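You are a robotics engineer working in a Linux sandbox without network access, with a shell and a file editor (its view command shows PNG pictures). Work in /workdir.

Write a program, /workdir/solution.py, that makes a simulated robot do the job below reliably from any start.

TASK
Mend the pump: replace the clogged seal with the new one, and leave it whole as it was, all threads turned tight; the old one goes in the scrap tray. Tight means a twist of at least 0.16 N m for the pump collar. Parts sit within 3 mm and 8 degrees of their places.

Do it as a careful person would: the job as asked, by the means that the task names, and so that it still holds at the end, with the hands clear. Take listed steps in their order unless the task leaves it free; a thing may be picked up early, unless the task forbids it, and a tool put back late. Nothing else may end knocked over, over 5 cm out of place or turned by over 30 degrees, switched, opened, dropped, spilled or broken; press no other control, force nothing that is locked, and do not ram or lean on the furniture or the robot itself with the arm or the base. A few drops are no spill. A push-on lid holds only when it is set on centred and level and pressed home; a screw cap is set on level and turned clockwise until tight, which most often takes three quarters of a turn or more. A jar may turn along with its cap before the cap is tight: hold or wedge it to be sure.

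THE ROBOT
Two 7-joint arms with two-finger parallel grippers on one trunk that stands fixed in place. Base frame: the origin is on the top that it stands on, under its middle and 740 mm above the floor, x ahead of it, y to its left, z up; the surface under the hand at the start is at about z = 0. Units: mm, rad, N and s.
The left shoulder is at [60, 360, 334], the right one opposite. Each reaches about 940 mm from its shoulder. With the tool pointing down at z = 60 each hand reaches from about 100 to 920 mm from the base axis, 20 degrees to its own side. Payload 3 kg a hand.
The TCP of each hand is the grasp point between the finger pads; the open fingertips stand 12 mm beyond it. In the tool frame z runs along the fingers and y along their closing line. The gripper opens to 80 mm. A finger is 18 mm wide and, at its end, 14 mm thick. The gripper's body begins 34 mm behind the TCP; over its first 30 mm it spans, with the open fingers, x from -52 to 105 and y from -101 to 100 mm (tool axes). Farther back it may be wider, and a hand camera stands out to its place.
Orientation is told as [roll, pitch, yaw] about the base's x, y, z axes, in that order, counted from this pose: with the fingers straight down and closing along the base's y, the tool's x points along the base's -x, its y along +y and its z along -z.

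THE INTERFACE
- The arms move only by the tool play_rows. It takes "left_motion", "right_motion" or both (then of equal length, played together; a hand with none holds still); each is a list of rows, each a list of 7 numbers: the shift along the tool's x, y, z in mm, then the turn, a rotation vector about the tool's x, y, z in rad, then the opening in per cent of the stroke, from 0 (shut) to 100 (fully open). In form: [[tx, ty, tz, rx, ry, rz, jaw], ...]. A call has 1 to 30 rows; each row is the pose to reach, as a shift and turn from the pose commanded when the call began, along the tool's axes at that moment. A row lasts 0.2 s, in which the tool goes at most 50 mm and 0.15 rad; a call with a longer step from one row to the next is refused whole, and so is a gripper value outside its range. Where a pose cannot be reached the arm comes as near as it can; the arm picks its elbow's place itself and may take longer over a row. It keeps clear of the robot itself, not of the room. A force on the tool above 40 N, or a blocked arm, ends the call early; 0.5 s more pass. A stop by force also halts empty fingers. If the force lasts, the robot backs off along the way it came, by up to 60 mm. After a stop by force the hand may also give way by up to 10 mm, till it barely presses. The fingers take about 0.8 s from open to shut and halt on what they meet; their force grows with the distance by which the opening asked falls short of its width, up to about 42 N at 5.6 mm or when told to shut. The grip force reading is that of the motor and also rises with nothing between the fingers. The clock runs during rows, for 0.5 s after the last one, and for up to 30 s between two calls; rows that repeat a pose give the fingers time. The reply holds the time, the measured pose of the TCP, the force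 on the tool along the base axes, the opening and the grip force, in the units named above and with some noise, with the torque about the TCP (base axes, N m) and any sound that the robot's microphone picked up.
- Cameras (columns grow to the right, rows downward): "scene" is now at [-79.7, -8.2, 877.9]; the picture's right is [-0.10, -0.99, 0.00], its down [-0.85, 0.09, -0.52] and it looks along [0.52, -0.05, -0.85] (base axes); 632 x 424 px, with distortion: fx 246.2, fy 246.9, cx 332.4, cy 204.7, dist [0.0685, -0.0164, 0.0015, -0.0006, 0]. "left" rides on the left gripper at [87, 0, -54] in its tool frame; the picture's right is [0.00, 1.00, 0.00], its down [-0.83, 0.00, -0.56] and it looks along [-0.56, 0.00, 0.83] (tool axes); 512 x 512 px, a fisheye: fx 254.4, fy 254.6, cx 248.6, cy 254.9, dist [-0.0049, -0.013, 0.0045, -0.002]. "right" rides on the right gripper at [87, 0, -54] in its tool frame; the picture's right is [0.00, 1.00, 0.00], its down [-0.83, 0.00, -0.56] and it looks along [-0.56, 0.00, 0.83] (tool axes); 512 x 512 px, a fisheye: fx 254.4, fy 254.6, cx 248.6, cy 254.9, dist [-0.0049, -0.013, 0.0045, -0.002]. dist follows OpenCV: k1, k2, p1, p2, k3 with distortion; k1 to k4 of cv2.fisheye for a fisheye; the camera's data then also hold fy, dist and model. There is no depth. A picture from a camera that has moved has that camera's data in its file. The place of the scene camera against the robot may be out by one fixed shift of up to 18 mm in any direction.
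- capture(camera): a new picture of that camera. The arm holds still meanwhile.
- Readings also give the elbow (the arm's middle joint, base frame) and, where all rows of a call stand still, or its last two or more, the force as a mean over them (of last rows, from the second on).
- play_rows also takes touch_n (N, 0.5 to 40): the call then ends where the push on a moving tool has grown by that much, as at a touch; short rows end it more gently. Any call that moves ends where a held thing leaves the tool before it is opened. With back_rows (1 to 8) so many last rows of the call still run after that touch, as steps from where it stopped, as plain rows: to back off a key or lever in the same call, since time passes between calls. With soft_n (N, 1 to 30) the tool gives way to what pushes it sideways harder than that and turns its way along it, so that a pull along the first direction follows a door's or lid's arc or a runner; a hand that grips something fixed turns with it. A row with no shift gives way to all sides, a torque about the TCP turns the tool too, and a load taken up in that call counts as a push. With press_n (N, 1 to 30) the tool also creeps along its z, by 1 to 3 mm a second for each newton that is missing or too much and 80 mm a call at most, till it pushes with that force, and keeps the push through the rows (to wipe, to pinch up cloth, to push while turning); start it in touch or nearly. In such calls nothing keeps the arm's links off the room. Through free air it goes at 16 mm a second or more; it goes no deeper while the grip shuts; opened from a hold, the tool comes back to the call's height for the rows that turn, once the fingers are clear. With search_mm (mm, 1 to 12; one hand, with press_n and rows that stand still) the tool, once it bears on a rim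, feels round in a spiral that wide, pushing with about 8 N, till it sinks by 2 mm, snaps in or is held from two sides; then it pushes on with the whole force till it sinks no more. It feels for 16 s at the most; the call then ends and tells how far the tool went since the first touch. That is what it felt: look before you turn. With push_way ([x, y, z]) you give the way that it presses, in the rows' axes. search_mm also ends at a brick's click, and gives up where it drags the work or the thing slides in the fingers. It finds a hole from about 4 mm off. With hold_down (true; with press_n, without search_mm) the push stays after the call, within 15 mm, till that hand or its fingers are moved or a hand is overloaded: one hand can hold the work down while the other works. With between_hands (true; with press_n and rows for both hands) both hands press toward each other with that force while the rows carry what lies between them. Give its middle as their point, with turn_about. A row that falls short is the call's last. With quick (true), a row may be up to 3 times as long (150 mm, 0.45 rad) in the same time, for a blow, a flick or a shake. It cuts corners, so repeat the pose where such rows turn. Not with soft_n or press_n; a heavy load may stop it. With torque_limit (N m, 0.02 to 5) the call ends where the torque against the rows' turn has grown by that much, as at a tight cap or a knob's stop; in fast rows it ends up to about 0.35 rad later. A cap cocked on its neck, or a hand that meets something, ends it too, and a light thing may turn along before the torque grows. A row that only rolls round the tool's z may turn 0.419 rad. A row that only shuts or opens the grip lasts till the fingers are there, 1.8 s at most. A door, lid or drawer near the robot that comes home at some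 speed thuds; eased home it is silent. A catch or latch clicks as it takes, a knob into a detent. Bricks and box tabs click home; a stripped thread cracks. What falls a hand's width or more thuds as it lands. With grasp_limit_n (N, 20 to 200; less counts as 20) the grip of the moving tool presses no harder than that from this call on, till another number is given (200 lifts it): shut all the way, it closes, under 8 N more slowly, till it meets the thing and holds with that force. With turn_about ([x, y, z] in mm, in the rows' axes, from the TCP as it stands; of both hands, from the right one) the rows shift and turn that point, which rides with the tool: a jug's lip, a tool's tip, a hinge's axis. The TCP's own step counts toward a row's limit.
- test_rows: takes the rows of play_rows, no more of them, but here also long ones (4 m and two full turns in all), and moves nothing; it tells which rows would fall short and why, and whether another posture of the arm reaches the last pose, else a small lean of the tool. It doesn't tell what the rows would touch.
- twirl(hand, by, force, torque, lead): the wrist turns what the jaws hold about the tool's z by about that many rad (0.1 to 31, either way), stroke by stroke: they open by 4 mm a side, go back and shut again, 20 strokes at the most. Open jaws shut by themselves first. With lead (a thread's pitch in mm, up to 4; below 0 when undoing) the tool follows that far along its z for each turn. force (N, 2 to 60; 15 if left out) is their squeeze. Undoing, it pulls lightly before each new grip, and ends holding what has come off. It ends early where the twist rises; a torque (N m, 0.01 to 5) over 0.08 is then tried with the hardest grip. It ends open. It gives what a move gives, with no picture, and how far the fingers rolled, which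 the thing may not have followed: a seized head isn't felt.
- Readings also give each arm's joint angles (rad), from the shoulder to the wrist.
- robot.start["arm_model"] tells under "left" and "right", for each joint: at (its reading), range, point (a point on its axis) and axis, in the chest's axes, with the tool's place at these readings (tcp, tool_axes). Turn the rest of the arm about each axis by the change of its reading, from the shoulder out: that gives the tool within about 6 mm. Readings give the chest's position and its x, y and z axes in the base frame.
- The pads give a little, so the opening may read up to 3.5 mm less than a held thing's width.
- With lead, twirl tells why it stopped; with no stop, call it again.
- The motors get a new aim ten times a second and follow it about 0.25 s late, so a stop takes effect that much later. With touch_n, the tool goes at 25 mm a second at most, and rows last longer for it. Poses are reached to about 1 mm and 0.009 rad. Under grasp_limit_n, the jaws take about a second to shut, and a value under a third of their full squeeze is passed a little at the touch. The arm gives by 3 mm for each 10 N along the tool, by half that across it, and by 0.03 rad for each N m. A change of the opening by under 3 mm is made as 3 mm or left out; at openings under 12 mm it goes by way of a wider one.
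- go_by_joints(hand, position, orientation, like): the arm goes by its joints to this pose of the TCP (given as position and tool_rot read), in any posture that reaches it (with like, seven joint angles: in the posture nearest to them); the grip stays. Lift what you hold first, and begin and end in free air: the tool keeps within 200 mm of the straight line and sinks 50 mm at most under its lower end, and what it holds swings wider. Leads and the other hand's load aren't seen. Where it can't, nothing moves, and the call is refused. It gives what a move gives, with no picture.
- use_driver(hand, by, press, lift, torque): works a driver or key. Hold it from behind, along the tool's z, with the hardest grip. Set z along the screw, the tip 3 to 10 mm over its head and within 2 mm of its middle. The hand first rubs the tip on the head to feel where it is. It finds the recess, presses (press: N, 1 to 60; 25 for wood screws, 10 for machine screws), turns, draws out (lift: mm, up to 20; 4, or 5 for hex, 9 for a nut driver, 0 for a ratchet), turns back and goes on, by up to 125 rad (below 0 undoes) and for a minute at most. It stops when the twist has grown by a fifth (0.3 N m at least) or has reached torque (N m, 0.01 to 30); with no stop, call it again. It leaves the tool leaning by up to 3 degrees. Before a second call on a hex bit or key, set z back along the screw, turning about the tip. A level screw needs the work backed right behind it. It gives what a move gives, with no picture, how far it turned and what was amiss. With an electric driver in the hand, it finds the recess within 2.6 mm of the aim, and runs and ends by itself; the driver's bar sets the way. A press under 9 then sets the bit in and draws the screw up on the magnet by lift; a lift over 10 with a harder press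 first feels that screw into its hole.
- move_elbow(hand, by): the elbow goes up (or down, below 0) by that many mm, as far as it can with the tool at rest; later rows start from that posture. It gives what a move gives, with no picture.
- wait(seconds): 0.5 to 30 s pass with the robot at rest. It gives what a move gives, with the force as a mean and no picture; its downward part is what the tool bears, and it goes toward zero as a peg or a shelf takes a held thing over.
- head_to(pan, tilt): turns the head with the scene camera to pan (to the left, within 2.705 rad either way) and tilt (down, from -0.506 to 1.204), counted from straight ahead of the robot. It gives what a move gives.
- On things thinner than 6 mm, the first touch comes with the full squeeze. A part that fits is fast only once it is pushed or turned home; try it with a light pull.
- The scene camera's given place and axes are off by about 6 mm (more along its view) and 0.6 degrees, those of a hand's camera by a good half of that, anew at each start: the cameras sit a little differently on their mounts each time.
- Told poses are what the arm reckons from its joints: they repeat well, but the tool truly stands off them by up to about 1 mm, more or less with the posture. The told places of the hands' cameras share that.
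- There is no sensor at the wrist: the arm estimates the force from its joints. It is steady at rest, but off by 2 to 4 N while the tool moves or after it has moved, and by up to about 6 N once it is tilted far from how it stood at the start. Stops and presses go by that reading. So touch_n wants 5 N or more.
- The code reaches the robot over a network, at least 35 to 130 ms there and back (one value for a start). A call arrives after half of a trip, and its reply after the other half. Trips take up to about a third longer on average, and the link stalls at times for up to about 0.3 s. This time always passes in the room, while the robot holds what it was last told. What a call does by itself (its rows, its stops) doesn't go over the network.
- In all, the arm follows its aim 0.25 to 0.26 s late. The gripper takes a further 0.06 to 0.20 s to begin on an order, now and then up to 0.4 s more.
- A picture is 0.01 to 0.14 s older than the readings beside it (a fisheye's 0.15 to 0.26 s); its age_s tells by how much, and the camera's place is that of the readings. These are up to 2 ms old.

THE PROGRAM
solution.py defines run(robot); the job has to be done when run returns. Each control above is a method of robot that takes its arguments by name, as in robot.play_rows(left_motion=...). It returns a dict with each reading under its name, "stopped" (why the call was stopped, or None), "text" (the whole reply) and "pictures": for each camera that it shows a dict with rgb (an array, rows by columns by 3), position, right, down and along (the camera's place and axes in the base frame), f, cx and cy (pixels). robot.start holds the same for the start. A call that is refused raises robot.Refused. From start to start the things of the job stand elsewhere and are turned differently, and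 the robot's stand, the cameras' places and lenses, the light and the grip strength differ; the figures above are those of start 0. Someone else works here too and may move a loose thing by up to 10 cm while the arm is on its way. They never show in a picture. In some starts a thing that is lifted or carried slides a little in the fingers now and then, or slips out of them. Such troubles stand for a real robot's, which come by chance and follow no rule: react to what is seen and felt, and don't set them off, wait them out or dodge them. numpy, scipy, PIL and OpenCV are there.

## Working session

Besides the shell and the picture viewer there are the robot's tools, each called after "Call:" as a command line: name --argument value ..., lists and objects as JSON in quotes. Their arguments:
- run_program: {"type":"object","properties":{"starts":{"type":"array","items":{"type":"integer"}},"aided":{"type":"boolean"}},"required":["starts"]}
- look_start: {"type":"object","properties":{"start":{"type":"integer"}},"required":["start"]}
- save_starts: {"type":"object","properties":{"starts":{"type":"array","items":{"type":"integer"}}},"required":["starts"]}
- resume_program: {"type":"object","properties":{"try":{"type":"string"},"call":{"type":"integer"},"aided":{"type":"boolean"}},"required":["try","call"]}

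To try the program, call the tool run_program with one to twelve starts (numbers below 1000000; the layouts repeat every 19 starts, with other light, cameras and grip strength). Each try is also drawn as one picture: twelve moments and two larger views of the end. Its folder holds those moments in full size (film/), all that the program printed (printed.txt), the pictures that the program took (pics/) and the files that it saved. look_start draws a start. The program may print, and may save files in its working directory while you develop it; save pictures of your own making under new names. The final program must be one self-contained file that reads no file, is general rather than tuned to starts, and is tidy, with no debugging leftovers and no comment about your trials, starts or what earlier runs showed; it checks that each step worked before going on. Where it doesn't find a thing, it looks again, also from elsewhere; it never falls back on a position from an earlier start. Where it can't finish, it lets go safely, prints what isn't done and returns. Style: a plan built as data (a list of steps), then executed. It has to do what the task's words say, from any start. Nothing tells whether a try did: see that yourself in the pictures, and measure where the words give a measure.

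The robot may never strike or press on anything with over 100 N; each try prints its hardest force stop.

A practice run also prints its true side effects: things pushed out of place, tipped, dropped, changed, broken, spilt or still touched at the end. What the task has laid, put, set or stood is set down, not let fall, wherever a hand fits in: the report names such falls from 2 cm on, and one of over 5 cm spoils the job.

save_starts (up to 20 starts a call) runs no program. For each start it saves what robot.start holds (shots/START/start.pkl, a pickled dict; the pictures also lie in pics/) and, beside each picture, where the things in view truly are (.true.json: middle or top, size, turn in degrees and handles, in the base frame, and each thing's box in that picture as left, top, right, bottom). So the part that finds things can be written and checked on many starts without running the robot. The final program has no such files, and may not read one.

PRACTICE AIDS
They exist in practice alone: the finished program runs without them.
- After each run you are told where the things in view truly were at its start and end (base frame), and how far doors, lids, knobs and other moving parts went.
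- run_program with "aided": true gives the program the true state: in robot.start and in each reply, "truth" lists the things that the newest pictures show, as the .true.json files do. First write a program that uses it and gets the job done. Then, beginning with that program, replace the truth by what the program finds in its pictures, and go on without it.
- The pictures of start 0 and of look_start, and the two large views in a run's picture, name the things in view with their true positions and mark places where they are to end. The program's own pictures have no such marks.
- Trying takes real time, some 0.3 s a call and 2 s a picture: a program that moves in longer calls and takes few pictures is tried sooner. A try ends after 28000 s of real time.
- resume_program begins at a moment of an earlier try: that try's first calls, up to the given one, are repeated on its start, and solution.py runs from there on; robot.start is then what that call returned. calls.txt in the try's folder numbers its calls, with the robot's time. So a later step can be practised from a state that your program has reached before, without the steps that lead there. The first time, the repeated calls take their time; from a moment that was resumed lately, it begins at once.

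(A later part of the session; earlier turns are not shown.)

```bash
cd /workdir && cat src/e_body.py src/f2_eyes.py src/z_dev.py src/z_lie.py
```

```text
# ------------------------------------------------------------------ moving the robot

class Body:
    """Moves the arms and keeps the latest readings."""

    def __init__(self, robot, planner):
        self.robot, self.planner, self.now = robot, planner, dict(robot.start)
        self.opening = {hand: min(self.now[hand + "_gripper_width"], 80.0) for hand in HANDS}
        self.load = {hand: np.empty((0, 4)) for hand in HANDS}
        self.aim = {hand: self.pose(hand)[1] for hand in HANDS}
        self.perch = {hand: 0.0 for hand in HANDS}    # the height at which each hand was last in free air
        self.heard = ""

    def call(self, control, **arguments):
        reply = getattr(self.robot, control)(**arguments)
        self.now.update(reply)
        self.heard += " ".join(line for line in reply["text"].splitlines() if line.startswith("heard"))
        return reply

    def pose(self, hand):
        axes = Rotation.from_euler("xyz", self.now[hand + "_tool_rot"]).as_matrix() * [-1, 1, -1]
        return np.array(self.now[hand + "_position"], float), axes

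    def joints(self, hand):
        return np.array(self.now[hand + "_joint angles"], float)

    def width(self, hand):
        return self.now[hand + "_gripper_width"]

    def lift_force(self, hand):
        return self.now[hand + "_wrist_force"][2]

    def balls(self, hand):
        """The gripper and its load, in the tool's axes."""
        return np.vstack([gripper_balls(max(self.width(hand), self.opening[hand])), self.load[hand]])

    def play(self, hand, shifts, spins=0.0, **options):
        """Play rows of shifts (base axes) and turns about the vertical; tell whether they ran to their end."""
        axes = self.pose(hand)[1]
        if Rotation.from_matrix(axes.T @ self.aim[hand]).magnitude() < 0.02:
            axes = self.aim[hand]
        spins = np.broadcast_to(spins, len(shifts))
        rows = np.column_stack([np.array(shifts) @ axes, np.outer(spins, axes[2]), np.full(len(spins), self.opening[hand] / 0.8)])
        reply = self.call("play_rows", **{hand + "_motion": rows.tolist()}, **options)
        self.aim[hand] = axes if reply["stopped"] else about_z(spins[-1]) @ axes
        if "out of reach" in reply["text"]:
            self.planner.shun(hand, self.joints(hand))
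            raise Trouble(f"the {hand} arm does not reach that far")
        return not reply["stopped"]

    def slide(self, hand, shift, pace=12.0, stay=0, **options):
        """Shift the hand by pace mm a row and hold it there for stay more rows."""
        rows = int(np.clip(math.ceil(np.linalg.norm(shift) / pace), 1, 30 - stay))
        return self.play(hand, np.outer(np.minimum(np.arange(1, rows + stay + 1) / rows, 1), shift), **options)

    def rise_to(self, hand, height, **options):
        if height > self.pose(hand)[0][2] + 1:
            self.slide(hand, (height - self.pose(hand)[0][2]) * UP, **options)

    def spin(self, hand, angle, rise=0.0, pace=0.14, **options):
        """Turn the hand about the vertical; tell how far it went and whether it ran to its end."""
        before = self.pose(hand)[1]
        shares = np.linspace(0, 1, 2 + int(abs(angle) / pace))[1:]
        free = self.play(hand, np.outer(shares, rise * UP), shares * angle, **options)
        return angle / 2 + wrap(heading(self.pose(hand)[1] @ before.T) - angle / 2), free

    def jaws(self, hand, opening, **options):
        if opening != self.opening[hand] or options:
            self.opening[hand] = opening
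            self.play(hand, [np.zeros(3)], **options)

    def lower(self, hand, height, overrun=0.0):
        """Go straight down to a height of the TCP, or by overrun below it; return the height at which it ends.

        A touch ends the move. One that comes early is tried again, as the force reading may mislead.
        """
        for _ in range(4):
            top = self.pose(hand)[0][2]
            brisk = np.arange(5, top - height - 5, 5)[:20]
            done = brisk[-1] if len(brisk) else 0
            drops = np.r_[brisk, np.linspace(done, top - height + overrun, 9)[1:]]
            free = self.play(hand, np.outer(-drops, UP), touch_n=7)
            reached = self.pose(hand)[0][2]
            if free or reached < height + 1.5 or reached > top - 1:
                break
        return reached

    def hop(self, hand, posture, pose=None, splits=2):
        """Go to a posture, if need be in shorter hops; tell whether the robot would do it."""
        point, axes = pose or (value[0] for value in self.planner.arms[hand].tool(posture[None]))
        angles = Rotation.from_matrix(axes * [-1, 1, -1]).as_euler("xyz")
        try:
            stopped = self.call("go_by_joints", hand=hand, position=point.tolist(), orientation=angles.tolist(),
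                                like=posture.tolist())["stopped"]
        except self.robot.Refused:
            if splits:
                return self.hop(hand, (self.joints(hand) + posture) / 2, None, splits - 1) and self.hop(hand, posture, pose, splits - 1)
            self.planner.shun(hand, posture)
            return False
        self.aim[hand], self.perch[hand] = axes, self.pose(hand)[0][2]
        if stopped:
            raise Trouble(f"the {hand} arm was stopped on its way: {stopped}")
        return True

    def travel(self, hand, posture, pose=None):
        """Take the hand through free air to a posture, and there to the exact pose if one is given."""
        arm = self.planner.arms[hand]
        for _ in range(3):
            start, hops = self.joints(hand), []
            route = self.planner.route(hand, start, posture, self.balls(hand), self.joints(other(hand))) or []
            for a, b in zip([start] + route, route):
                length = np.linalg.norm(np.diff(arm.tool(np.linspace(a, b, 9))[0], axis=0), axis=1).sum()
                count = 1 + int(max(np.abs((b - a) * [1, 1, 1, 1, 1, 1, 0.4]).max() / 0.8, length / 220))
                hops += list(np.linspace(a, b, count + 1)[1:])
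            if hops and all(self.hop(hand, hop) for hop in hops[:-1]) and self.hop(hand, posture, pose):
                return
        raise Trouble(f"there is no free way for the {hand} arm")

    def approach(self, station, point=None, axes=None):
        """Go to the outer end of a station, or to a pose close to that."""
        arm = self.planner.arms[station.hand]
        low, high = arm.tool(station.path[[0, -1]])[0]
        point = station.point + high - low if point is None else point
        axes = station.axes if axes is None else axes
        self.travel(station.hand, arm.solve(point, axes, station.path[-1:])[0][0], (point, axes))

    def rest(self, *hands):
        """Take arms out of the way; where the other arm bars the way, that one goes first."""
        for hand in hands:
            start, beside = self.joints(hand), self.joints(other(hand))
            if np.abs(start - REST).max() > 0.2:
                barred = not self.planner.route(hand, start, REST, self.balls(hand), beside, effort=0)
                if barred and np.abs(beside - REST).max() > 0.2:
                    self.travel(other(hand), REST)
                self.travel(hand, REST)

    def picture(self, camera):
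        """A picture that is taken once everything has come to rest."""
        self.call("wait", seconds=0.5)
        return self.call("capture", camera=camera)["pictures"][camera]


# ------------------------------------------------------------------ finding the things

HEAD_TURNS = ((0.0, 1.15), (0.35, 1.0), (-0.35, 1.0))
TABLE_MIDDLE, TABLE_REACH = (250, 0), (320, 440)
STRAY = 125.0            # how far round its last place a thing is sought
SURE_AFAR = {"jug": 0.3, "tray": 0.55, "new seal": 0.55, "leaflet": 0.2}
SURE_NEAR = {"jug": 0.28, "tray": 0.4, "head": 0.38, "spring": 0.41, "collar": 0.47, "old seal": 0.45, "new seal": 0.45}


class Eyes:
    """Finds the things: roughly with the scene camera, and exactly with the cameras on the hands."""

    def __init__(self, body, room):
        self.body, self.room = body, room
        self.mounts = {}                  # place and axes of each hand's camera, in the tool's axes
        self.afar = {}                    # the things as the scene camera last saw them
        self.scene_shift = np.zeros(3)    # what its places are out by
        self.mirages = []                 # places where a part was seen, but the fingers found none

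    def calibrate(self, hand):
        """Find how a hand's camera sits, by the finger pads that it sees."""
        for opening in (80, 65, 50):
            self.body.jaws(hand, opening)
            view, (point, axes) = View(self.body.picture(hand)), self.body.pose(hand)
            view.position, view.axes = (view.position - point) @ axes, view.axes @ axes
            lines = pad_outline(self.body.width(hand))
            view.position = view.position - view.slide(lines, (12, 8, 15))
            for _ in range(2):
                shift, turn = view.settle(lines, view.position, (3, 2, 4, 0.006, 0.006, 0.006))
                view.position, view.axes = view.position - shift @ turn, view.axes @ turn
            if view.match(lines) > 0.65:
                self.mounts[hand] = view.position, view.axes
                return
        raise Trouble(f"the {hand} camera does not show the fingers")

    def overview(self):
        """A picture of the scene without the arms."""
        view = View(self.body.picture("scene"))
        for hand, arm in self.body.planner.arms.items():
            view.hide_balls(arm.balls(self.body.joints(hand)[None], self.body.balls(hand))[0] + [0, 0, 0, 10])
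        return view

    def close_view(self, hand, hold):
        """A picture from a hand, without the gripper and what it holds."""
        view, (point, axes) = View(self.body.picture(hand)), self.body.pose(hand)
        place, turn = self.mounts[hand]
        view.position, view.axes = point + axes @ place, turn @ axes.T
        view.hide_balls(posed(gripper_balls(self.body.width(hand)), point[None], axes[None])[0])
        if hold and hold.hand == hand:
            part = PARTS[hold.name]
            hull = np.vstack([ring(part.radius + 1, height, 16) for height in (-3, part.height)])
            view.hide(point + (hold.place + hull @ hold.axes.T) @ axes.T)
        return view

    def survey(self):
        """Seek the things all over the table, turning the head for those that do not show."""
        for pan, tilt in HEAD_TURNS:
            self.body.call("head_to", pan=pan, tilt=tilt)
            view = self.overview()
            for name in SURE_AFAR.keys() - self.afar.keys():
                thing, score = spot(view, name, TABLE_MIDDLE, TABLE_REACH)
                if score > SURE_AFAR[name]:
                    self.afar[name] = thing
            if len(self.afar) == len(SURE_AFAR):
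                break
        missing = SURE_AFAR.keys() - self.afar.keys() - {"leaflet"}
        if missing:
            raise Trouble(f"there is no {' and no '.join(sorted(missing))} to be seen")
        self.correct(np.zeros(3))

    def correct(self, shift):
        """Enter what the scene camera saw in the room, put right by the shift."""
        self.scene_shift = shift
        self.room.things.update({name: Thing(thing.place + shift, thing.yaw) for name, thing in self.afar.items()})

    def glance(self):
        """See from afar whether loose things were moved; enter and name those that were."""
        view, moved = self.overview(), []
        for name in sorted(self.afar.keys() - {"jug"}):
            known = self.afar[name]
            found, score = spot(view, name, known.place, STRAY)
            if score > max(shows(view, name, known) + 0.3, SURE_AFAR[name]) and math.dist(found.place, known.place) > 8:
                self.afar[name], self.room.things[name] = found, Thing(found.place + self.scene_shift, found.yaw)
                moved.append(name)
        return moved

    def pump(self, view, reach):
        """Where the pump's axis is, or None if too little of it shows."""
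        heights = {name: thing.place[2] for name, thing in self.room.things.items() if thing.site == "pump"}
        axis = self.room.things["jug"].place
        axis = axis + view.slide(pump_outline(view, axis, heights), (reach, reach, 0))
        for _ in range(2):
            axis = axis + view.settle(pump_outline(view, axis, heights), axis, (2, 2, 0, 0, 0, 0))[0]
        return axis if view.match(pump_outline(view, axis, heights)) > SURE_NEAR["jug"] else None

    def tray(self, view):
        found, score = spot(view, "tray", self.room.things["tray"].place, STRAY)
        return found if score > SURE_NEAR["tray"] else None

    def part(self, view, name):
        """Seek a part where it is thought to be, and then round about; None if it does not show."""
        known = self.room.things[name]
        found, score = self.candidate(view, name, known, 12)
        if score < SURE_NEAR[name] + 0.12:
            tiles = itertools.product(about(0, STRAY - 25, 50), about(0, STRAY - 25, 50), [0])
            found, score = max([(found, score + 0.05)] + [
                self.candidate(view, name, Thing(self.room.floor(known.place + tile), known.yaw), 25) for tile in tiles],
                key=lambda candidate: candidate[1])
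        return replace(found, place=self.room.floor(found.place)) if score > SURE_NEAR[name] else None

    def candidate(self, view, name, near, reach):
        """What looks most like a part within reach of a place, and its score: 0 where it cannot be that part."""
        found, score = sight_spring(view, near, reach) if name == "spring" else sight(view, name, near, reach)
        room, axis = self.room.without(name).without("tray"), found.place + np.outer((5, 13), UP)
        spare = [room.distances(thing, axis) + 12 * (thing == "leaflet") for thing in room.things]
        taken = np.min([room.robot_distance(axis) + 20, *spare]) < 0
        mirage = any(math.dist(found.place, place) < 8 for place in self.mirages)
        miscoloured = PARTS[name] is SEAL and (shows(view, "new seal", found) > -0.3) != (name == "new seal")
        return found, score * (not (taken or mirage or miscoloured))




# ---- development log
import json,builtins,time,traceback
NAMES={'head':'pump head','spring':'pump spring','collar':'pump collar','old seal':'clogged seal','new seal':'new seal','tray':'scrap tray','jug':'green paint jug','leaflet':'pump leaflet'}
np.set_printoptions(suppress=True,precision=1,linewidth=200)
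G={'log':[]}
def print(*a):
    s=' '.join(map(str,a)); t=G['job'].body.now['time_s'] if 'job' in G else 0
    with open('log.txt','a') as f: builtins.print('%4.0f'%t,s,file=f)
    if not s.startswith(' ') and not s.endswith(': done'): builtins.print('%4.0f'%t,s[:200])
def wrapm(cls,name):
    def deco(f):
        old=getattr(cls,name); setattr(cls,name,lambda self,*a,**k:f(old,self,*a,**k))
    return deco
@wrapm(Job,'__init__')
def _(old,self,robot): old(self,robot); G['job']=self
@wrapm(Body,'call')
def _(old,self,control,**a):
    try: r=old(self,control,**a)
    except self.robot.Refused as e: print('   REFUSED',control,a.get('hand'),np.round(a.get('position',0)),e); raise
    for l in r['text'].split('\n'):
        if not l.startswith(('left_','right_','chest','head pan','time_s','left joints','right joints')) and 'as much as was asked' not in l and 'stops so far' not in l and control!='capture': print('   |',control,l[:200])
    if control=='capture':
        j=G['job']; h=j.hold
        G['log'].append(dict(cam=a['camera'],what=['any'],things={n:[*t.place,t.yaw,bool(t.lying)] for n,t in j.things.items()},hold=h and [h.name,h.hand,h.place.tolist(),h.axes.tolist()],mounts={k:[x.tolist() for x in m] for k,m in j.eyes.mounts.items()},truth=r.get('truth') or [],now={k:v for k,v in self.now.items() if k.startswith(('left_','right_','time'))}))
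        json.dump(G['log'],open('looks.json','w'))
    return r
def truth(name):
    T={t['name']:t for t in G['log'][-1]['truth']}; t=T.get(NAMES[name]) or (name=='jug' and (T.get('pump barrel') or T.get('pump plunger') or T.get('pump collar')))
    if not t: return None
    c=t.get('centre') or t['top']; p=np.array([*c[:2],t.get('foot_top_z',[0])[0]*(name!='jug')]); yaw=(t['yaw']-90)*DEG
    if name=='head': p[:2]-=17.5*np.array([math.cos(yaw),math.sin(yaw)])
    return Thing(p,yaw),t.get('tilt')
def err(name,thing):
    t=truth(name)
    return '' if not t else 'err %s%s%s'%(thing.place-t[0].place,' yaw %.1f'%(wrap(thing.yaw-t[0].yaw)/DEG) if name=='head' else '',' TILT %s'%t[1] if t[1] else '')+(' LYING %.0f'%(((thing.yaw-t[0].yaw)/DEG+90)%180-90) if thing.lying else '')
@wrapm(Job,'see')
def _(old,self,hand,name):
    G['sc']=[]; before=replace(self.things[name]); r=old(self,hand,name); n='jug' if before.site=='pump' else name
    print('   see #%d'%len(G['log']),hand,name,r,self.things[n].place,'shift',self.things[name].place-before.place,err(n,self.things[n]),'yaw %.1f'%(self.things['head'].yaw/DEG) if 'head' in self.things and (name=='head' or n=='jug') else '',np.round(G['sc'][:1]+sorted(G['sc'][1:])[::-1][:3],2).tolist(),
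          'held '+err(self.hold.name,self.held_thing()) if self.hold else '')
    return r
@wrapm(Eyes,'candidate')
def _(old,self,*a): r=old(self,*a); G['sc'].append(float(r[1])); return r
@wrapm(Eyes,'pump')
def _(old,self,view,reach):
    r=old(self,view,reach); H={n:t.place[2] for n,t in self.room.things.items() if t.site=='pump'}
    G['sc'].append(float(view.match(pump_outline(view,self.room.things['jug'].place if r is None else r,H)))); return r
_spot=spot
def spot(view,name,middle,reach):
    r=_spot(view,name,middle,reach)
    if view.picture['model']!='fisheye': G.setdefault('gl',[]).append('%s %.2f'%(name,r[1]))
    elif name=='tray': G['sc'].append(float(r[1]))
    return r
@wrapm(Eyes,'glance')
def _(old,self):
    G['gl']=[]; r=old(self); print('   glance',*G['gl'],*[('MOVED',n,self.room.things[n].place,err(n,self.room.things[n])) for n in r]); return r
@wrapm(Eyes,'correct')
def _(old,self,shift): old(self,shift); print('   afar',G.get('gl'),shift,{n:t.place for n,t in self.afar.items()})
def angles(axes): return (Rotation.from_matrix(axes*[1,-1,-1]).as_euler('yxz')[[2,0,1]]/DEG).round()
@wrapm(Body,'approach')
def _(old,self,station,*a):
    if G.get('st') is not station: print('  station',station.hand,station.point,angles(station.axes))
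    G['st']=station; return old(self,station,*a)
@wrapm(Body,'lower')
def _(old,self,hand,height,**k):
    r=old(self,hand,height,**k); print('   lower',hand,'to %.1f: %+.1f'%(height,r-height),self.now[hand+'_wrist_force']); return r
@wrapm(Body,'spin')
def _(old,self,hand,angle,*a,**k):
    r=old(self,hand,angle,*a,**k)
    if self.opening[hand]==0: print('   spin %.2f of %.2f'%(r[0],angle),r[1],self.pose(hand)[0],self.now[hand+'_wrist_torque'],self.now[hand+'_wrist_force'],'z %.1f'%G['job'].things['collar'].place[2])
    return r
@wrapm(Job,'close_on')
def _(old,self,hand,name):
    old(self,hand,name)
    if name!='collar': print('   width %.1f'%self.body.width(hand))
@wrapm(Job,'press_home')
def _(old,self,hand): r=old(self,hand); print('   pressed',r,self.held_thing().place); return r
@wrapm(Job,'tug')
def _(old,self,*a): r=old(self,*a); print('   tug',a,r,self.held_thing().place); return r

def topple(job):
    if "spring" in job.lost and job.things["spring"].site!="pump": job.search("spring")
    if not job.hold: job.pick("spring","table")
    h=job.hold; T=turned([0,-50*DEG,0]); 
    for k in range(2):
        fake=replace(h,axes=turned([0,(1-2*k)*52*DEG,0]),place=None); fake.axes=fake.axes@np.diag([1.,-1,-1]); fake.place=-fake.axes[:,2]*18
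        fp=job.planner.free_places
        job.planner.free_places=lambda n:(lambda p,c:(p,c+RNG.uniform(0,150,len(c))))(*fp(n))
        job.body.rest(other(h.hand))
        st=job.planner.set_down(fake,"table",job.body.joints(h.hand)); job.planner.free_places=fp
        if st: break
    if not st: raise Trouble("no toppling station")
    job.body.approach(st); job.body.lower(h.hand,st.point[2]); job.lost.add("spring"); job.let_go(); job.things["spring"]=Thing(st.point*[1,1,0])
    job.body.rise_to(h.hand,70)
RNG=np.random.default_rng(int(time.time()))
PLAN=PLAN[:4]+[("topple",topple),("put the spring back",Job.bring,"spring","pump")]*3+PLAN[-3:]
```

```bash
cd /workdir && cat src/f1_view.py
```

```text
# ------------------------------------------------------------------ pictures

class View:
    """A picture with its camera."""

    def __init__(self, picture):
        self.picture, self.position = picture, np.array(picture["position"], float)
        self.axes = np.array([picture[key] for key in ("right", "down", "along")], float)
        self.rgb, self.tints = np.asarray(picture["rgb"], np.float32), {}
        rows, columns = np.indices(self.rgb.shape[:2])
        off = np.hypot(columns - picture["cx"], rows - picture["cy"]) / picture["f"]
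        self.shown = np.float32(off < (1.05 if picture["model"] == "fisheye" else np.inf))

    def project(self, points):
        lens, k = self.picture, self.picture["dist"]
        x, y, z = np.moveaxis(((points - self.position) @ self.axes.T).astype(np.float32), -1, 0)
        if lens["model"] == "fisheye":
            off = np.hypot(x, y) + 1e-6
            angle = np.arctan2(off, z)
            square = np.minimum(angle * angle, 2)
            scale = angle / off * (1 + square * (k[0] + square * (k[1] + square * (k[2] + square * k[3]))))
            x, y = x * scale, y * scale
        else:
            x, y = x / np.maximum(z, 1), y / np.maximum(z, 1)
            square = np.minimum(x * x + y * y, 3)
            scale = 1 + square * (k[0] + square * (k[1] + square * k[4])) + 2 * (k[2] * y + k[3] * x)
            x, y = x * scale + k[3] * square, y * scale + k[2] * square
        return np.stack([lens["f"] * x + lens["cx"], lens["fy"] * y + lens["cy"]], -1)

    def hide(self, points):
        """Disregard the part of the picture that the points span."""
        cv2.fillConvexPoly(self.shown, cv2.convexHull(np.clip(self.project(points), -2000, 2000).astype(np.int32)), 0)

    def hide_balls(self, balls):
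        balls = balls[(balls[:, :3] - self.position) @ self.axes[2] > balls[:, 3]]
        rays = unit(balls[:, :3] - self.position)
        across = unit(np.cross(rays, self.axes[0]))
        for ball, axes in zip(balls, np.stack([across, np.cross(rays, across), rays], 1)):
            self.hide(ball[:3] + ring(1.1 * ball[3], 0, 12) @ axes)

    def tint(self, colour):
        """For each pixel, how surely it has that colour, or a fine grey grain, from 0 to 1."""
        if colour not in self.tints:
            self.tints[colour] = self.grain() if colour == "grain" else self.hue(*HUES[colour])
        return self.tints[colour]

    def grain(self):
        grey = self.rgb.mean(-1)
        grain = blurred(np.abs(cv2.Laplacian(blurred(grey, 0.9), -1)), 1.2)
        noise = np.median(grain[self.shown > 0])
        colour = np.minimum(2 * blurred(self.tint("red") + self.tint("blue"), 2), 1)
        return blurred(np.clip((grain - 1.3 * noise) / (noise + 0.004 * grey), 0, 1) * (1 - colour), 3)

    def hue(self, channel, low, high):
        rgb = blurred(self.rgb, 0.6)
        lit = rgb[rgb.sum(-1) > 120][::5]
        rgb = rgb / np.median(lit / lit.mean(1, keepdims=True), axis=0)
        excess = (rgb[..., channel] - np.delete(rgb, channel, -1).max(-1)) / (rgb.sum(-1) + 30)
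        return np.clip((excess - low) / (high - low), 0, 1)

    @cached_property
    def edges(self):
        """For each pixel, how clear an edge it is on, as a vector at twice the angle of the edge's normal."""
        square = slopes(blurred(self.rgb, 0.9)) ** 2
        power = np.abs(square).sum(-1) + 1e-3
        nearby, noise = blurred(power, 3), np.percentile(power[self.shown > 0], 30)
        clarity = np.maximum(power - 0.7 * nearby, 0) / (0.4 * power + 0.7 * nearby + 3 * noise + 1)
        edges = self.shown * clarity * square.sum(-1) / power
        return np.dstack([edges.real, edges.imag]).astype(np.float32)

    @cached_property
    def stripes(self):
        """For each pixel, how clearly fine stripes run there, as a vector like those of the edges."""
        grey = blurred(self.rgb.mean(-1), 0.7)
        square = slopes(grey - blurred(grey, 2.5)) ** 2
        sums = blurred(np.dstack([square.real, square.imag, np.abs(square)]), 1.8)
        noise = np.median(np.abs(square)[self.shown > 0])
        return (sums[..., :2] / (sums[..., 2:] + 4 * noise + 1) * self.shown[..., None]).astype(np.float32)

    def normals(self, lines):
        """The pixels of lines (points, each followed by its direction) and the normals there."""
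        pixels = self.project(lines[..., :3])
        return pixels, unit(self.project(lines[..., :3] + lines[..., 3:]) - pixels + 1e-6)[..., ::-1] * [1, -1]

    def match(self, lines):
        """How well the lines lie on edges, as far as they show: about 1 at best."""
        pixels, normals = self.normals(lines[None])
        return along(self.edges, pixels, normals).sum() / max(sample(self.shown, pixels).sum(), len(lines) / 2, 1)

    def slide(self, lines, reach):
        """The shift, within the reach along each axis, that brings the lines on the clearest edges."""
        shifts, normals = combinations(*(about(0, far, 1.2) for far in reach)).T, self.normals(lines)[1]
        return shifts[np.argmax(along(self.edges, self.project(lines[:, :3] + shifts[:, None]), normals).sum(1))]

    def settle(self, lines, pivot, spread):
        """The small shift and turn about the pivot that fit the lines to the edges; spread tells how far they may go."""
        numbers, nudges = np.zeros(6), np.vstack([np.zeros(6), 0.1 * np.eye(6)])
        for reach in (2, 2, 1.5, 1.5, 1.2, 1.2, 1.2, 1.2):
            moves, offsets = (numbers + nudges) * spread, reach * np.linspace(-2, 2, 17)
            pixels, normals = self.normals(carried(lines - np.r_[pivot, 0, 0, 0], pivot + moves[:, :3], turned(moves[:, 3:])))
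            across = along(self.edges, pixels[0][:, None] + offsets[:, None] * normals[0][:, None], normals[0][:, None])
            votes = np.maximum(across, 0) ** 3 * np.exp(-0.5 * (offsets / reach) ** 2)
            misses, weights = votes @ offsets / (votes.sum(1) + 1e-9), np.minimum(votes.max(1), 1)
            rates = ((pixels[1:] - pixels[0]) * normals[0]).sum(-1) / 0.1
            numbers += np.linalg.solve(rates * weights @ rates.T + np.eye(6), rates * weights @ misses - numbers)
        move = numbers * spread
        return move[:3], turned(move[3:])


HUES = {"red": (0, 0.1, 0.3), "green": (1, 0.015, 0.06), "blue": (2, 0.04, 0.14)}


def blurred(layer, width):
    return cv2.GaussianBlur(layer, (0, 0), width)


def slopes(layer):
    return cv2.Sobel(layer, -1, 1, 0, ksize=1) + 1j * cv2.Sobel(layer, -1, 0, 1, ksize=1)


def sample(layer, pixels):
    return cv2.remap(layer, np.float32(pixels), None, cv2.INTER_LINEAR)


def along(layer, pixels, normals):
    """How clearly the edges or stripes of a layer run along lines with these normals: from -1 to 1."""
    vectors, (x, y) = sample(layer, pixels), np.moveaxis(normals, -1, 0)
    return vectors[..., 0] * (x * x - y * y) + vectors[..., 1] * 2 * x * y


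def climb(score, start, spread, rounds=9, size=120):
    """The numbers near start that score best, found by a cloud of trials that draws together; and their score."""
    random, middle, cover = np.random.default_rng(0), np.array(start, float), np.diag(np.square(spread))
    for _ in range(rounds):
        trials = random.multivariate_normal(middle, cover, size)
        best = trials[np.argsort(-score(trials))[:size // 8]]
        middle, cover = best.mean(0), (best - middle).T @ (best - middle) / len(best)
    return middle, score(middle[None])[0]


def seek(score, values, peaks=3):
    """Try every combination of the values, then climb from the best few; return the best numbers and their score."""
    trials = combinations(*values).T
    steps = np.array([value[1] - value[0] if len(value) > 1 else 1e-6 for value in values])
    scores = np.concatenate([score(chunk) for chunk in np.array_split(trials, 1 + len(trials) // 2000)])
    found = []
    for _ in range(peaks):
        best = trials[np.argmax(scores)]
        found.append(climb(score, best, steps / 2))
        scores[(np.abs(trials - best) < 2.5 * steps).all(1)] = -np.inf
    return max(found, key=lambda peak: peak[1])


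def about(middle, reach, step):
    count = round(reach / step)
    return middle + step * np.arange(-count, count + 1)


# ------------------------------------------------------------------ things as patterns of colour

@dataclass
class Pattern:
    """Points of a thing that have a colour, and points round about that do not."""
    colour: str
    inside: np.ndarray
    outside: np.ndarray
    step: float          # how finely it has to be sought
    turn: float          # how far round it has to be sought

    def scorer(self, view):
        """Scores poses (x, y, yaw): 1 where it is seen whole, 0 where it is hidden and -1 where it is missing."""
        tint = view.tint(self.colour)
        layers = [(points, (layer * view.shown).astype(np.float32)) for points, layer in ((self.inside, 2 * tint - 1), (self.outside, -1.5 * tint))]

        def score(poses):
            turn, place = about_z(poses[:, 2]).swapaxes(1, 2), poses[:, None] * [1, 1, 0]
            return sum(sample(layer, view.project(points @ turn + place)).mean(1) for points, layer in layers)
        return score


def ring(radius, height, count):
    angles = np.arange(count) * math.tau / count
    return np.column_stack([radius * np.cos(angles), radius * np.sin(angles), np.full(count, height)])


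def rim(half_x, half_y, height, count=32):
    """Points round a level rectangle."""
    points = ring(1, 0, count)
    return points / np.abs(points).max(1, keepdims=True) * [half_x, half_y, 0] + height * UP


def leaflet_pattern():
    """The green jugs that are printed on the leaflet."""
    prints = [(155, 226, 33, 24), (-99, 54, 34, 34), (104, 43, 26, 18), (49, 216, 19, 13), (-52, 212, 15, 11),
              (-154, 215, 19, 13), (152, 126, 18, 13), (50, 124, 16, 11), (-52, 123, 14, 10)]
    inside = np.vstack([rim(0.6 * wide, 0.6 * high, 0, 8) + [y, up, 0] for y, up, wide, high in prints])
    outside = np.vstack([rim(wide + 15, high + 15, 0, 12) + [y, up, 0] for y, up, wide, high in prints])
    face = np.array([[0, 1, 0], [math.sin(LEAFLET_LEAN), 0, math.cos(LEAFLET_LEAN)], [0, 0, 0]])
    foot = np.array([-LEAFLET_DEPTH / 2, 0, 0])
    return Pattern("green", foot + inside @ face, foot + outside @ face, 14, 48 * DEG)


PATTERNS = {
    "leaflet": leaflet_pattern(),
    "jug": Pattern("green", rim(48, 48, 68), np.vstack([rim(62, 62, 68), rim(76, 76, 68)]), 10, 40 * DEG),
    "tray": Pattern("red", np.vstack([rim(50, 40, 22), rim(25, 20, 22, 8)]), rim(61, 51, 22), 12, 90 * DEG),
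    "new seal": Pattern("blue", ring(10, 12, 12), ring(20, 12, 12), 5, 0),
    "spring": Pattern("grain", np.vstack([ring(5, 2, 6), ring(9.5, 7, 12), ring(9.5, 13, 12), ring(5, 18, 6)]), ring(26, 10, 24), 3, 0),
    "standing spring": Pattern("grain", np.vstack([ring(8.5, up, 12) for up in (2, 9, 16, 23)]), ring(24, 11, 24), 3, 0),
}


def spot(view, name, middle, reach):
    """Seek a thing round a place by its pattern; return it with its score."""
    pattern = PATTERNS[name]
    xs, ys = (about(at, far, pattern.step) for at, far in zip(middle, np.broadcast_to(reach, 2)))
    (x, y, yaw), score = seek(pattern.scorer(view), (xs, ys, about(0, pattern.turn, 8 * DEG)))
    return Thing(np.array([x, y, 0.0]), yaw), score


def shows(view, name, thing):
    """The score of a thing's pattern just where the thing is thought to be."""
    return PATTERNS[name].scorer(view)(np.array([[*thing.place[:2], thing.yaw]]))[0]


# ------------------------------------------------------------------ things as outlines

def stroke(start, end, pitch=3.0):
    """A straight edge as lines: points along it, each followed by its direction."""
    way = np.subtract(end, start)
    count = math.ceil(np.linalg.norm(way) / pitch)
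    return np.hstack([start + np.outer((np.arange(count) + 0.5) / count, way), np.tile(unit(way), (count, 1))])


def carried(lines, place, axes):
    """Lines given in a thing's own axes, for one pose of it or for several."""
    axes = axes.swapaxes(-1, -2)
    return np.concatenate([lines[:, :3] @ axes + place[..., None, :], lines[:, 3:] @ axes], -1)


def outline(rings, eye, others=()):
    """The edges of upright cylinders that show from the eye, past one another and past the others."""
    lines, away, bearing = [], math.hypot(*eye[:2]), math.atan2(eye[1], eye[0])
    for radius, low, high in rings:
        around = ring(1, 0, int(3 * radius) + 6)
        lines += [np.hstack([radius * around + height * UP, np.cross(UP, around)]) for height in {low, high}]
        for side in (-1, 1) if high > low and away > radius else ():
            foot = about_z(bearing + side * math.acos(radius / away)) @ [radius, 0, 0]
            lines.append(stroke(foot + low * UP, foot + high * UP))
    lines = np.vstack(lines)
    for radius, low, high in (*rings, *others):
        points, way = lines[:, :3], eye - lines[:, :3]
        enter, leave = np.sort((np.array([[low + 0.1], [high - 0.1]]) - points[:, 2]) / way[:, 2], 0).clip(0, 1)
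        nearest = np.clip(-(points * way)[:, :2].sum(1) / (way[:, :2] ** 2).sum(1), enter, leave)
        inside = np.linalg.norm((points + nearest[:, None] * way)[:, :2], axis=1) < radius - 0.1
        lines = lines[~(inside & (leave > enter) & (high > low))]
    return lines


def spout_outline(part, eye):
    """The edges of the head's spout that show from the eye."""
    edges = [(side, 18.7) for side in (-4.9, 4.9)] + [(math.copysign(4.9, eye[1]), 11.5)] * int(abs(eye[1]) > 25)
    return np.vstack([stroke((part.radius + 4, y, z), (part.spout - 2, y, z), 2) for y, z in edges]
                     + [stroke((part.spout, -4, 18.5), (part.spout, 4, 18.5), 2)])


def part_outline(part, place, axes, view):
    eye = (view.position - place) @ axes
    return carried(np.vstack([outline(part.rings, eye)] + [spout_outline(part, eye)] * bool(part.spout)), place, axes)


def pad_outline(opening):
    """The edges of the finger pads as a hand's camera sees them, in the tool's axes."""
    corners = np.array([(8.6, 0.3, 9.1), (8.6, 9.7, 9.3), (8.6, 9.9, -5.2),
                        (-9.4, 8.9, -5.8), (-9.4, 0.6, -5.7), (-9.4, 0.5, -1.2)])
    lines = np.vstack([stroke(a, b, 1.3) for a, b in zip(corners, corners[1:])]) + [0, opening / 2, 0, 0, 0, 0]
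    return np.vstack([lines, lines * [1, -1, 1, 1, -1, 1]])


def sight(view, name, thing, reach):
    """Seek an upright part by its outline, turned any way only if the reach is long; return it with its score."""
    part, yaw = PARTS[name], thing.yaw
    lines = carried(outline(part.rings, view.position - thing.place), thing.place, np.eye(3))
    place = thing.place + view.slide(lines, (reach, reach, 0))
    if part.spout:
        turns = about(0, math.pi if reach > 15 else 0.25, 1.5 * DEG)
        scores = [view.match(carried(spout_outline(part, (view.position - place) @ axes), place, axes)) for axes in about_z(yaw + turns)]
        yaw += turns[np.argmax(scores)]
    shift, turn = view.settle(part_outline(part, place, about_z(yaw), view), place, (2, 2, 0, 0, 0, 0.05 * bool(part.spout)))
    found = Thing(place + shift, yaw + heading(turn))
    return found, view.match(part_outline(part, found.place, about_z(found.yaw), view))


def coiling(view, spring):
    """How well the stripes in the picture run along the coils of the spring."""
    part = PARTS["spring"]
    place, axes = part.stance(spring)
    coils = [(part.radius - 0.7, height, height) for height in np.arange(1, part.height, 2)]
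    lines = outline(coils, (view.position - place) @ axes, [(part.radius - 0.9, 0, part.height)])
    return along(view.stripes, *view.normals(carried(lines, place, axes)[None])).mean()


def sight_spring(view, thing, reach):
    """Seek the spring by its grain, and tell by its coils how it stands or lies; return it with its score."""
    found, score = spot(view, "spring", thing.place, reach)
    if score < 0.4:
        return found, 0.0
    standing = spot(view, "standing spring", found.place, 9)[0]
    lying = max((Thing(found.place, yaw, True) for yaw in about(thing.yaw, math.pi / 2, 5 * DEG)), key=partial(coiling, view))
    found = standing if coiling(view, standing) > 0.78 * coiling(view, lying) else lying
    return found, (score + coiling(view, found)) / 2


def pump_outline(view, axis, heights):
    """The edges of the barrel and of the parts that are in the pump, with their undersides at the given heights."""
    solid, spring = list(BARREL), []
    for name, height in heights.items():
        (spring if name == "spring" else solid).extend(np.add(PARTS[name].rings, (0, height, height)).tolist())
    return carried(outline(solid, view.position - axis, spring), axis, np.eye(3))
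```

```bash
cd /workdir && cut -c1-230 runs/030_start300/log.txt | grep -v "glance.*[0-9]$" | awk '($1>=400 && $1<=560)'
```

```text
 408   station right [254.9 270.2  18.5] [-165.    0.    0.]
 419    see #38 right head True [255.8 270.4   0. ] shift [0.9 0.2 0. ] err [1.3 0.7 0. ] yaw -0.0 yaw -19.0 [0.57] 
 424    lower right to 18.5: +0.3 [-0.4, 1.4, 1.0]
 425    width 32.6
 428   station right [171.6 100.6 161.8] [33.  0. -0.]
 438    see #40 right jug True [170.5 101.2   0. ] shift [-1.   0.8  0. ] err [0.5 1.2 0. ]  [0.75] held err [-1.1 -0.1  5.2] yaw 0.2 TILT 5
 443    lower right to 168.3: +4.2 [0.3, 0.7, 1.8]
 460    pressed False [172.8 103.6 146.6]
 465    lower right to 168.3: -2.1 [2.3, 0.9, 0.5]
 481    pressed False [175.5 105.5 143.7]
 487    lower right to 168.3: +5.4 [-0.2, 0.8, 1.6]
 500    pressed False [168.9 102.1 154.3]
 506    lower right to 168.3: +4.8 [-0.4, 0.5, 1.3]
 521    pressed False [169.3 104.9 152.8]
 526    lower right to 168.3: +5.3 [0.0, 1.5, 0.8]
 539    pressed False [172.2 101.3 154.2]
 543   station right [255.2 300.1  18.8] [14.  0. -0.]
 552    lower right to 18.8: +2.6 [0.0, 0.3, 0.3]
 555    see #42 right head False [255.1 300.1   0. ] shift [0. 0. 0.] err [24.8  3.8 14. ] yaw -41.0 TILT 79 yaw 160.0 [0.09, 0.27, 0.23, 0.23] 
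 555 press the head on: the head is not where it was
 558   station right [255.1 300.1 120. ] [-165.    0.    0.]
```

```bash
cd /workdir && ls runs/030_start300 && wc -l runs/030_start300/calls.txt && awk '{print}' runs/030_start300/calls.txt | cut -c1-200 | sed -n '195,300p'
```

```text
calls.txt
film
film.png
log.txt
looks.json
pics
printed.txt
solution.py
453 runs/030_start300/calls.txt
195 315.1 s play_rows
196 316.2 s go_by_joints
197 317.5 s go_by_joints
198 318.7 s go_by_joints
199 320.6 s go_by_joints
200 321.7 s wait
201 321.8 s capture
202 323.5 s go_by_joints
203 327.6 s play_rows
204 329.2 s play_rows
205 331.6 s play_rows
206 333.8 s go_by_joints
207 335.4 s go_by_joints
208 337.0 s go_by_joints
209 339.5 s play_rows
210 340.7 s play_rows
211 341.8 s play_rows
212 343.2 s play_rows
213 344.4 s wait
214 344.5 s capture
215 346.4 s go_by_joints
216 347.8 s go_by_joints
217 349.4 s go_by_joints
218 350.7 s go_by_joints
219 352.8 s go_by_joints
220 354.0 s go_by_joints
221 356.1 s go_by_joints
222 358.1 s go_by_joints
223 359.2 s wait
224 359.3 s capture
225 363.9 s wait
226 364.0 s capture
227 365.6 s play_rows
228 367.1 s go_by_joints
229 368.2 s wait
230 368.3 s capture
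231 369.8 s go_by_joints
232 373.6 s play_rows
233 375.2 s play_rows
234 377.2 s play_rows
235 378.3 s wait
236 378.4 s capture
237 382.2 s go_by_joints
238 385.4 s go_by_joints
239 386.4 s go_by_joints
240 387.2 s play_rows
241 388.3 s wait
242 388.4 s capture
243 389.3 s go_by_joints
244 393.1 s play_rows
245 394.1 s play_rows
246 395.7 s play_rows
247 396.8 s wait
248 396.9 s capture
249 400.3 s go_by_joints
250 402.4 s go_by_joints
251 404.6 s go_by_joints
252 405.6 s go_by_joints
253 406.7 s wait
254 406.8 s capture
255 408.0 s play_rows
256 409.4 s go_by_joints
257 411.4 s go_by_joints
258 412.8 s go_by_joints
259 414.1 s go_by_joints
260 416.1 s go_by_joints
261 417.9 s go_by_joints
262 419.0 s wait
263 419.1 s capture
264 420.0 s go_by_joints
265 423.6 s play_rows
266 424.8 s play_rows
267 426.9 s play_rows
268 428.0 s wait
269 428.1 s capture
270 429.4 s go_by_joints
271 432.5 s go_by_joints
272 435.6 s go_by_joints
273 436.6 s play_rows
274 437.7 s wait
275 437.8 s capture
276 438.7 s go_by_joints
277 441.1 s play_rows
278 442.8 s play_rows
279 444.2 s play_rows
280 445.6 s play_rows
281 447.0 s play_rows
282 448.4 s play_rows
283 449.9 s play_rows
284 451.3 s play_rows
285 452.7 s play_rows
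286 454.1 s play_rows
287 455.5 s play_rows
288 456.9 s play_rows
289 458.4 s play_rows
290 460.2 s play_rows
291 461.4 s play_rows
292 462.4 s go_by_joints
293 464.8 s play_rows
294 466.2 s play_rows
295 467.6 s play_rows
296 469.0 s play_rows
297 470.4 s play_rows
298 471.9 s play_rows
299 473.3 s play_rows
300 474.7 s play_rows
```

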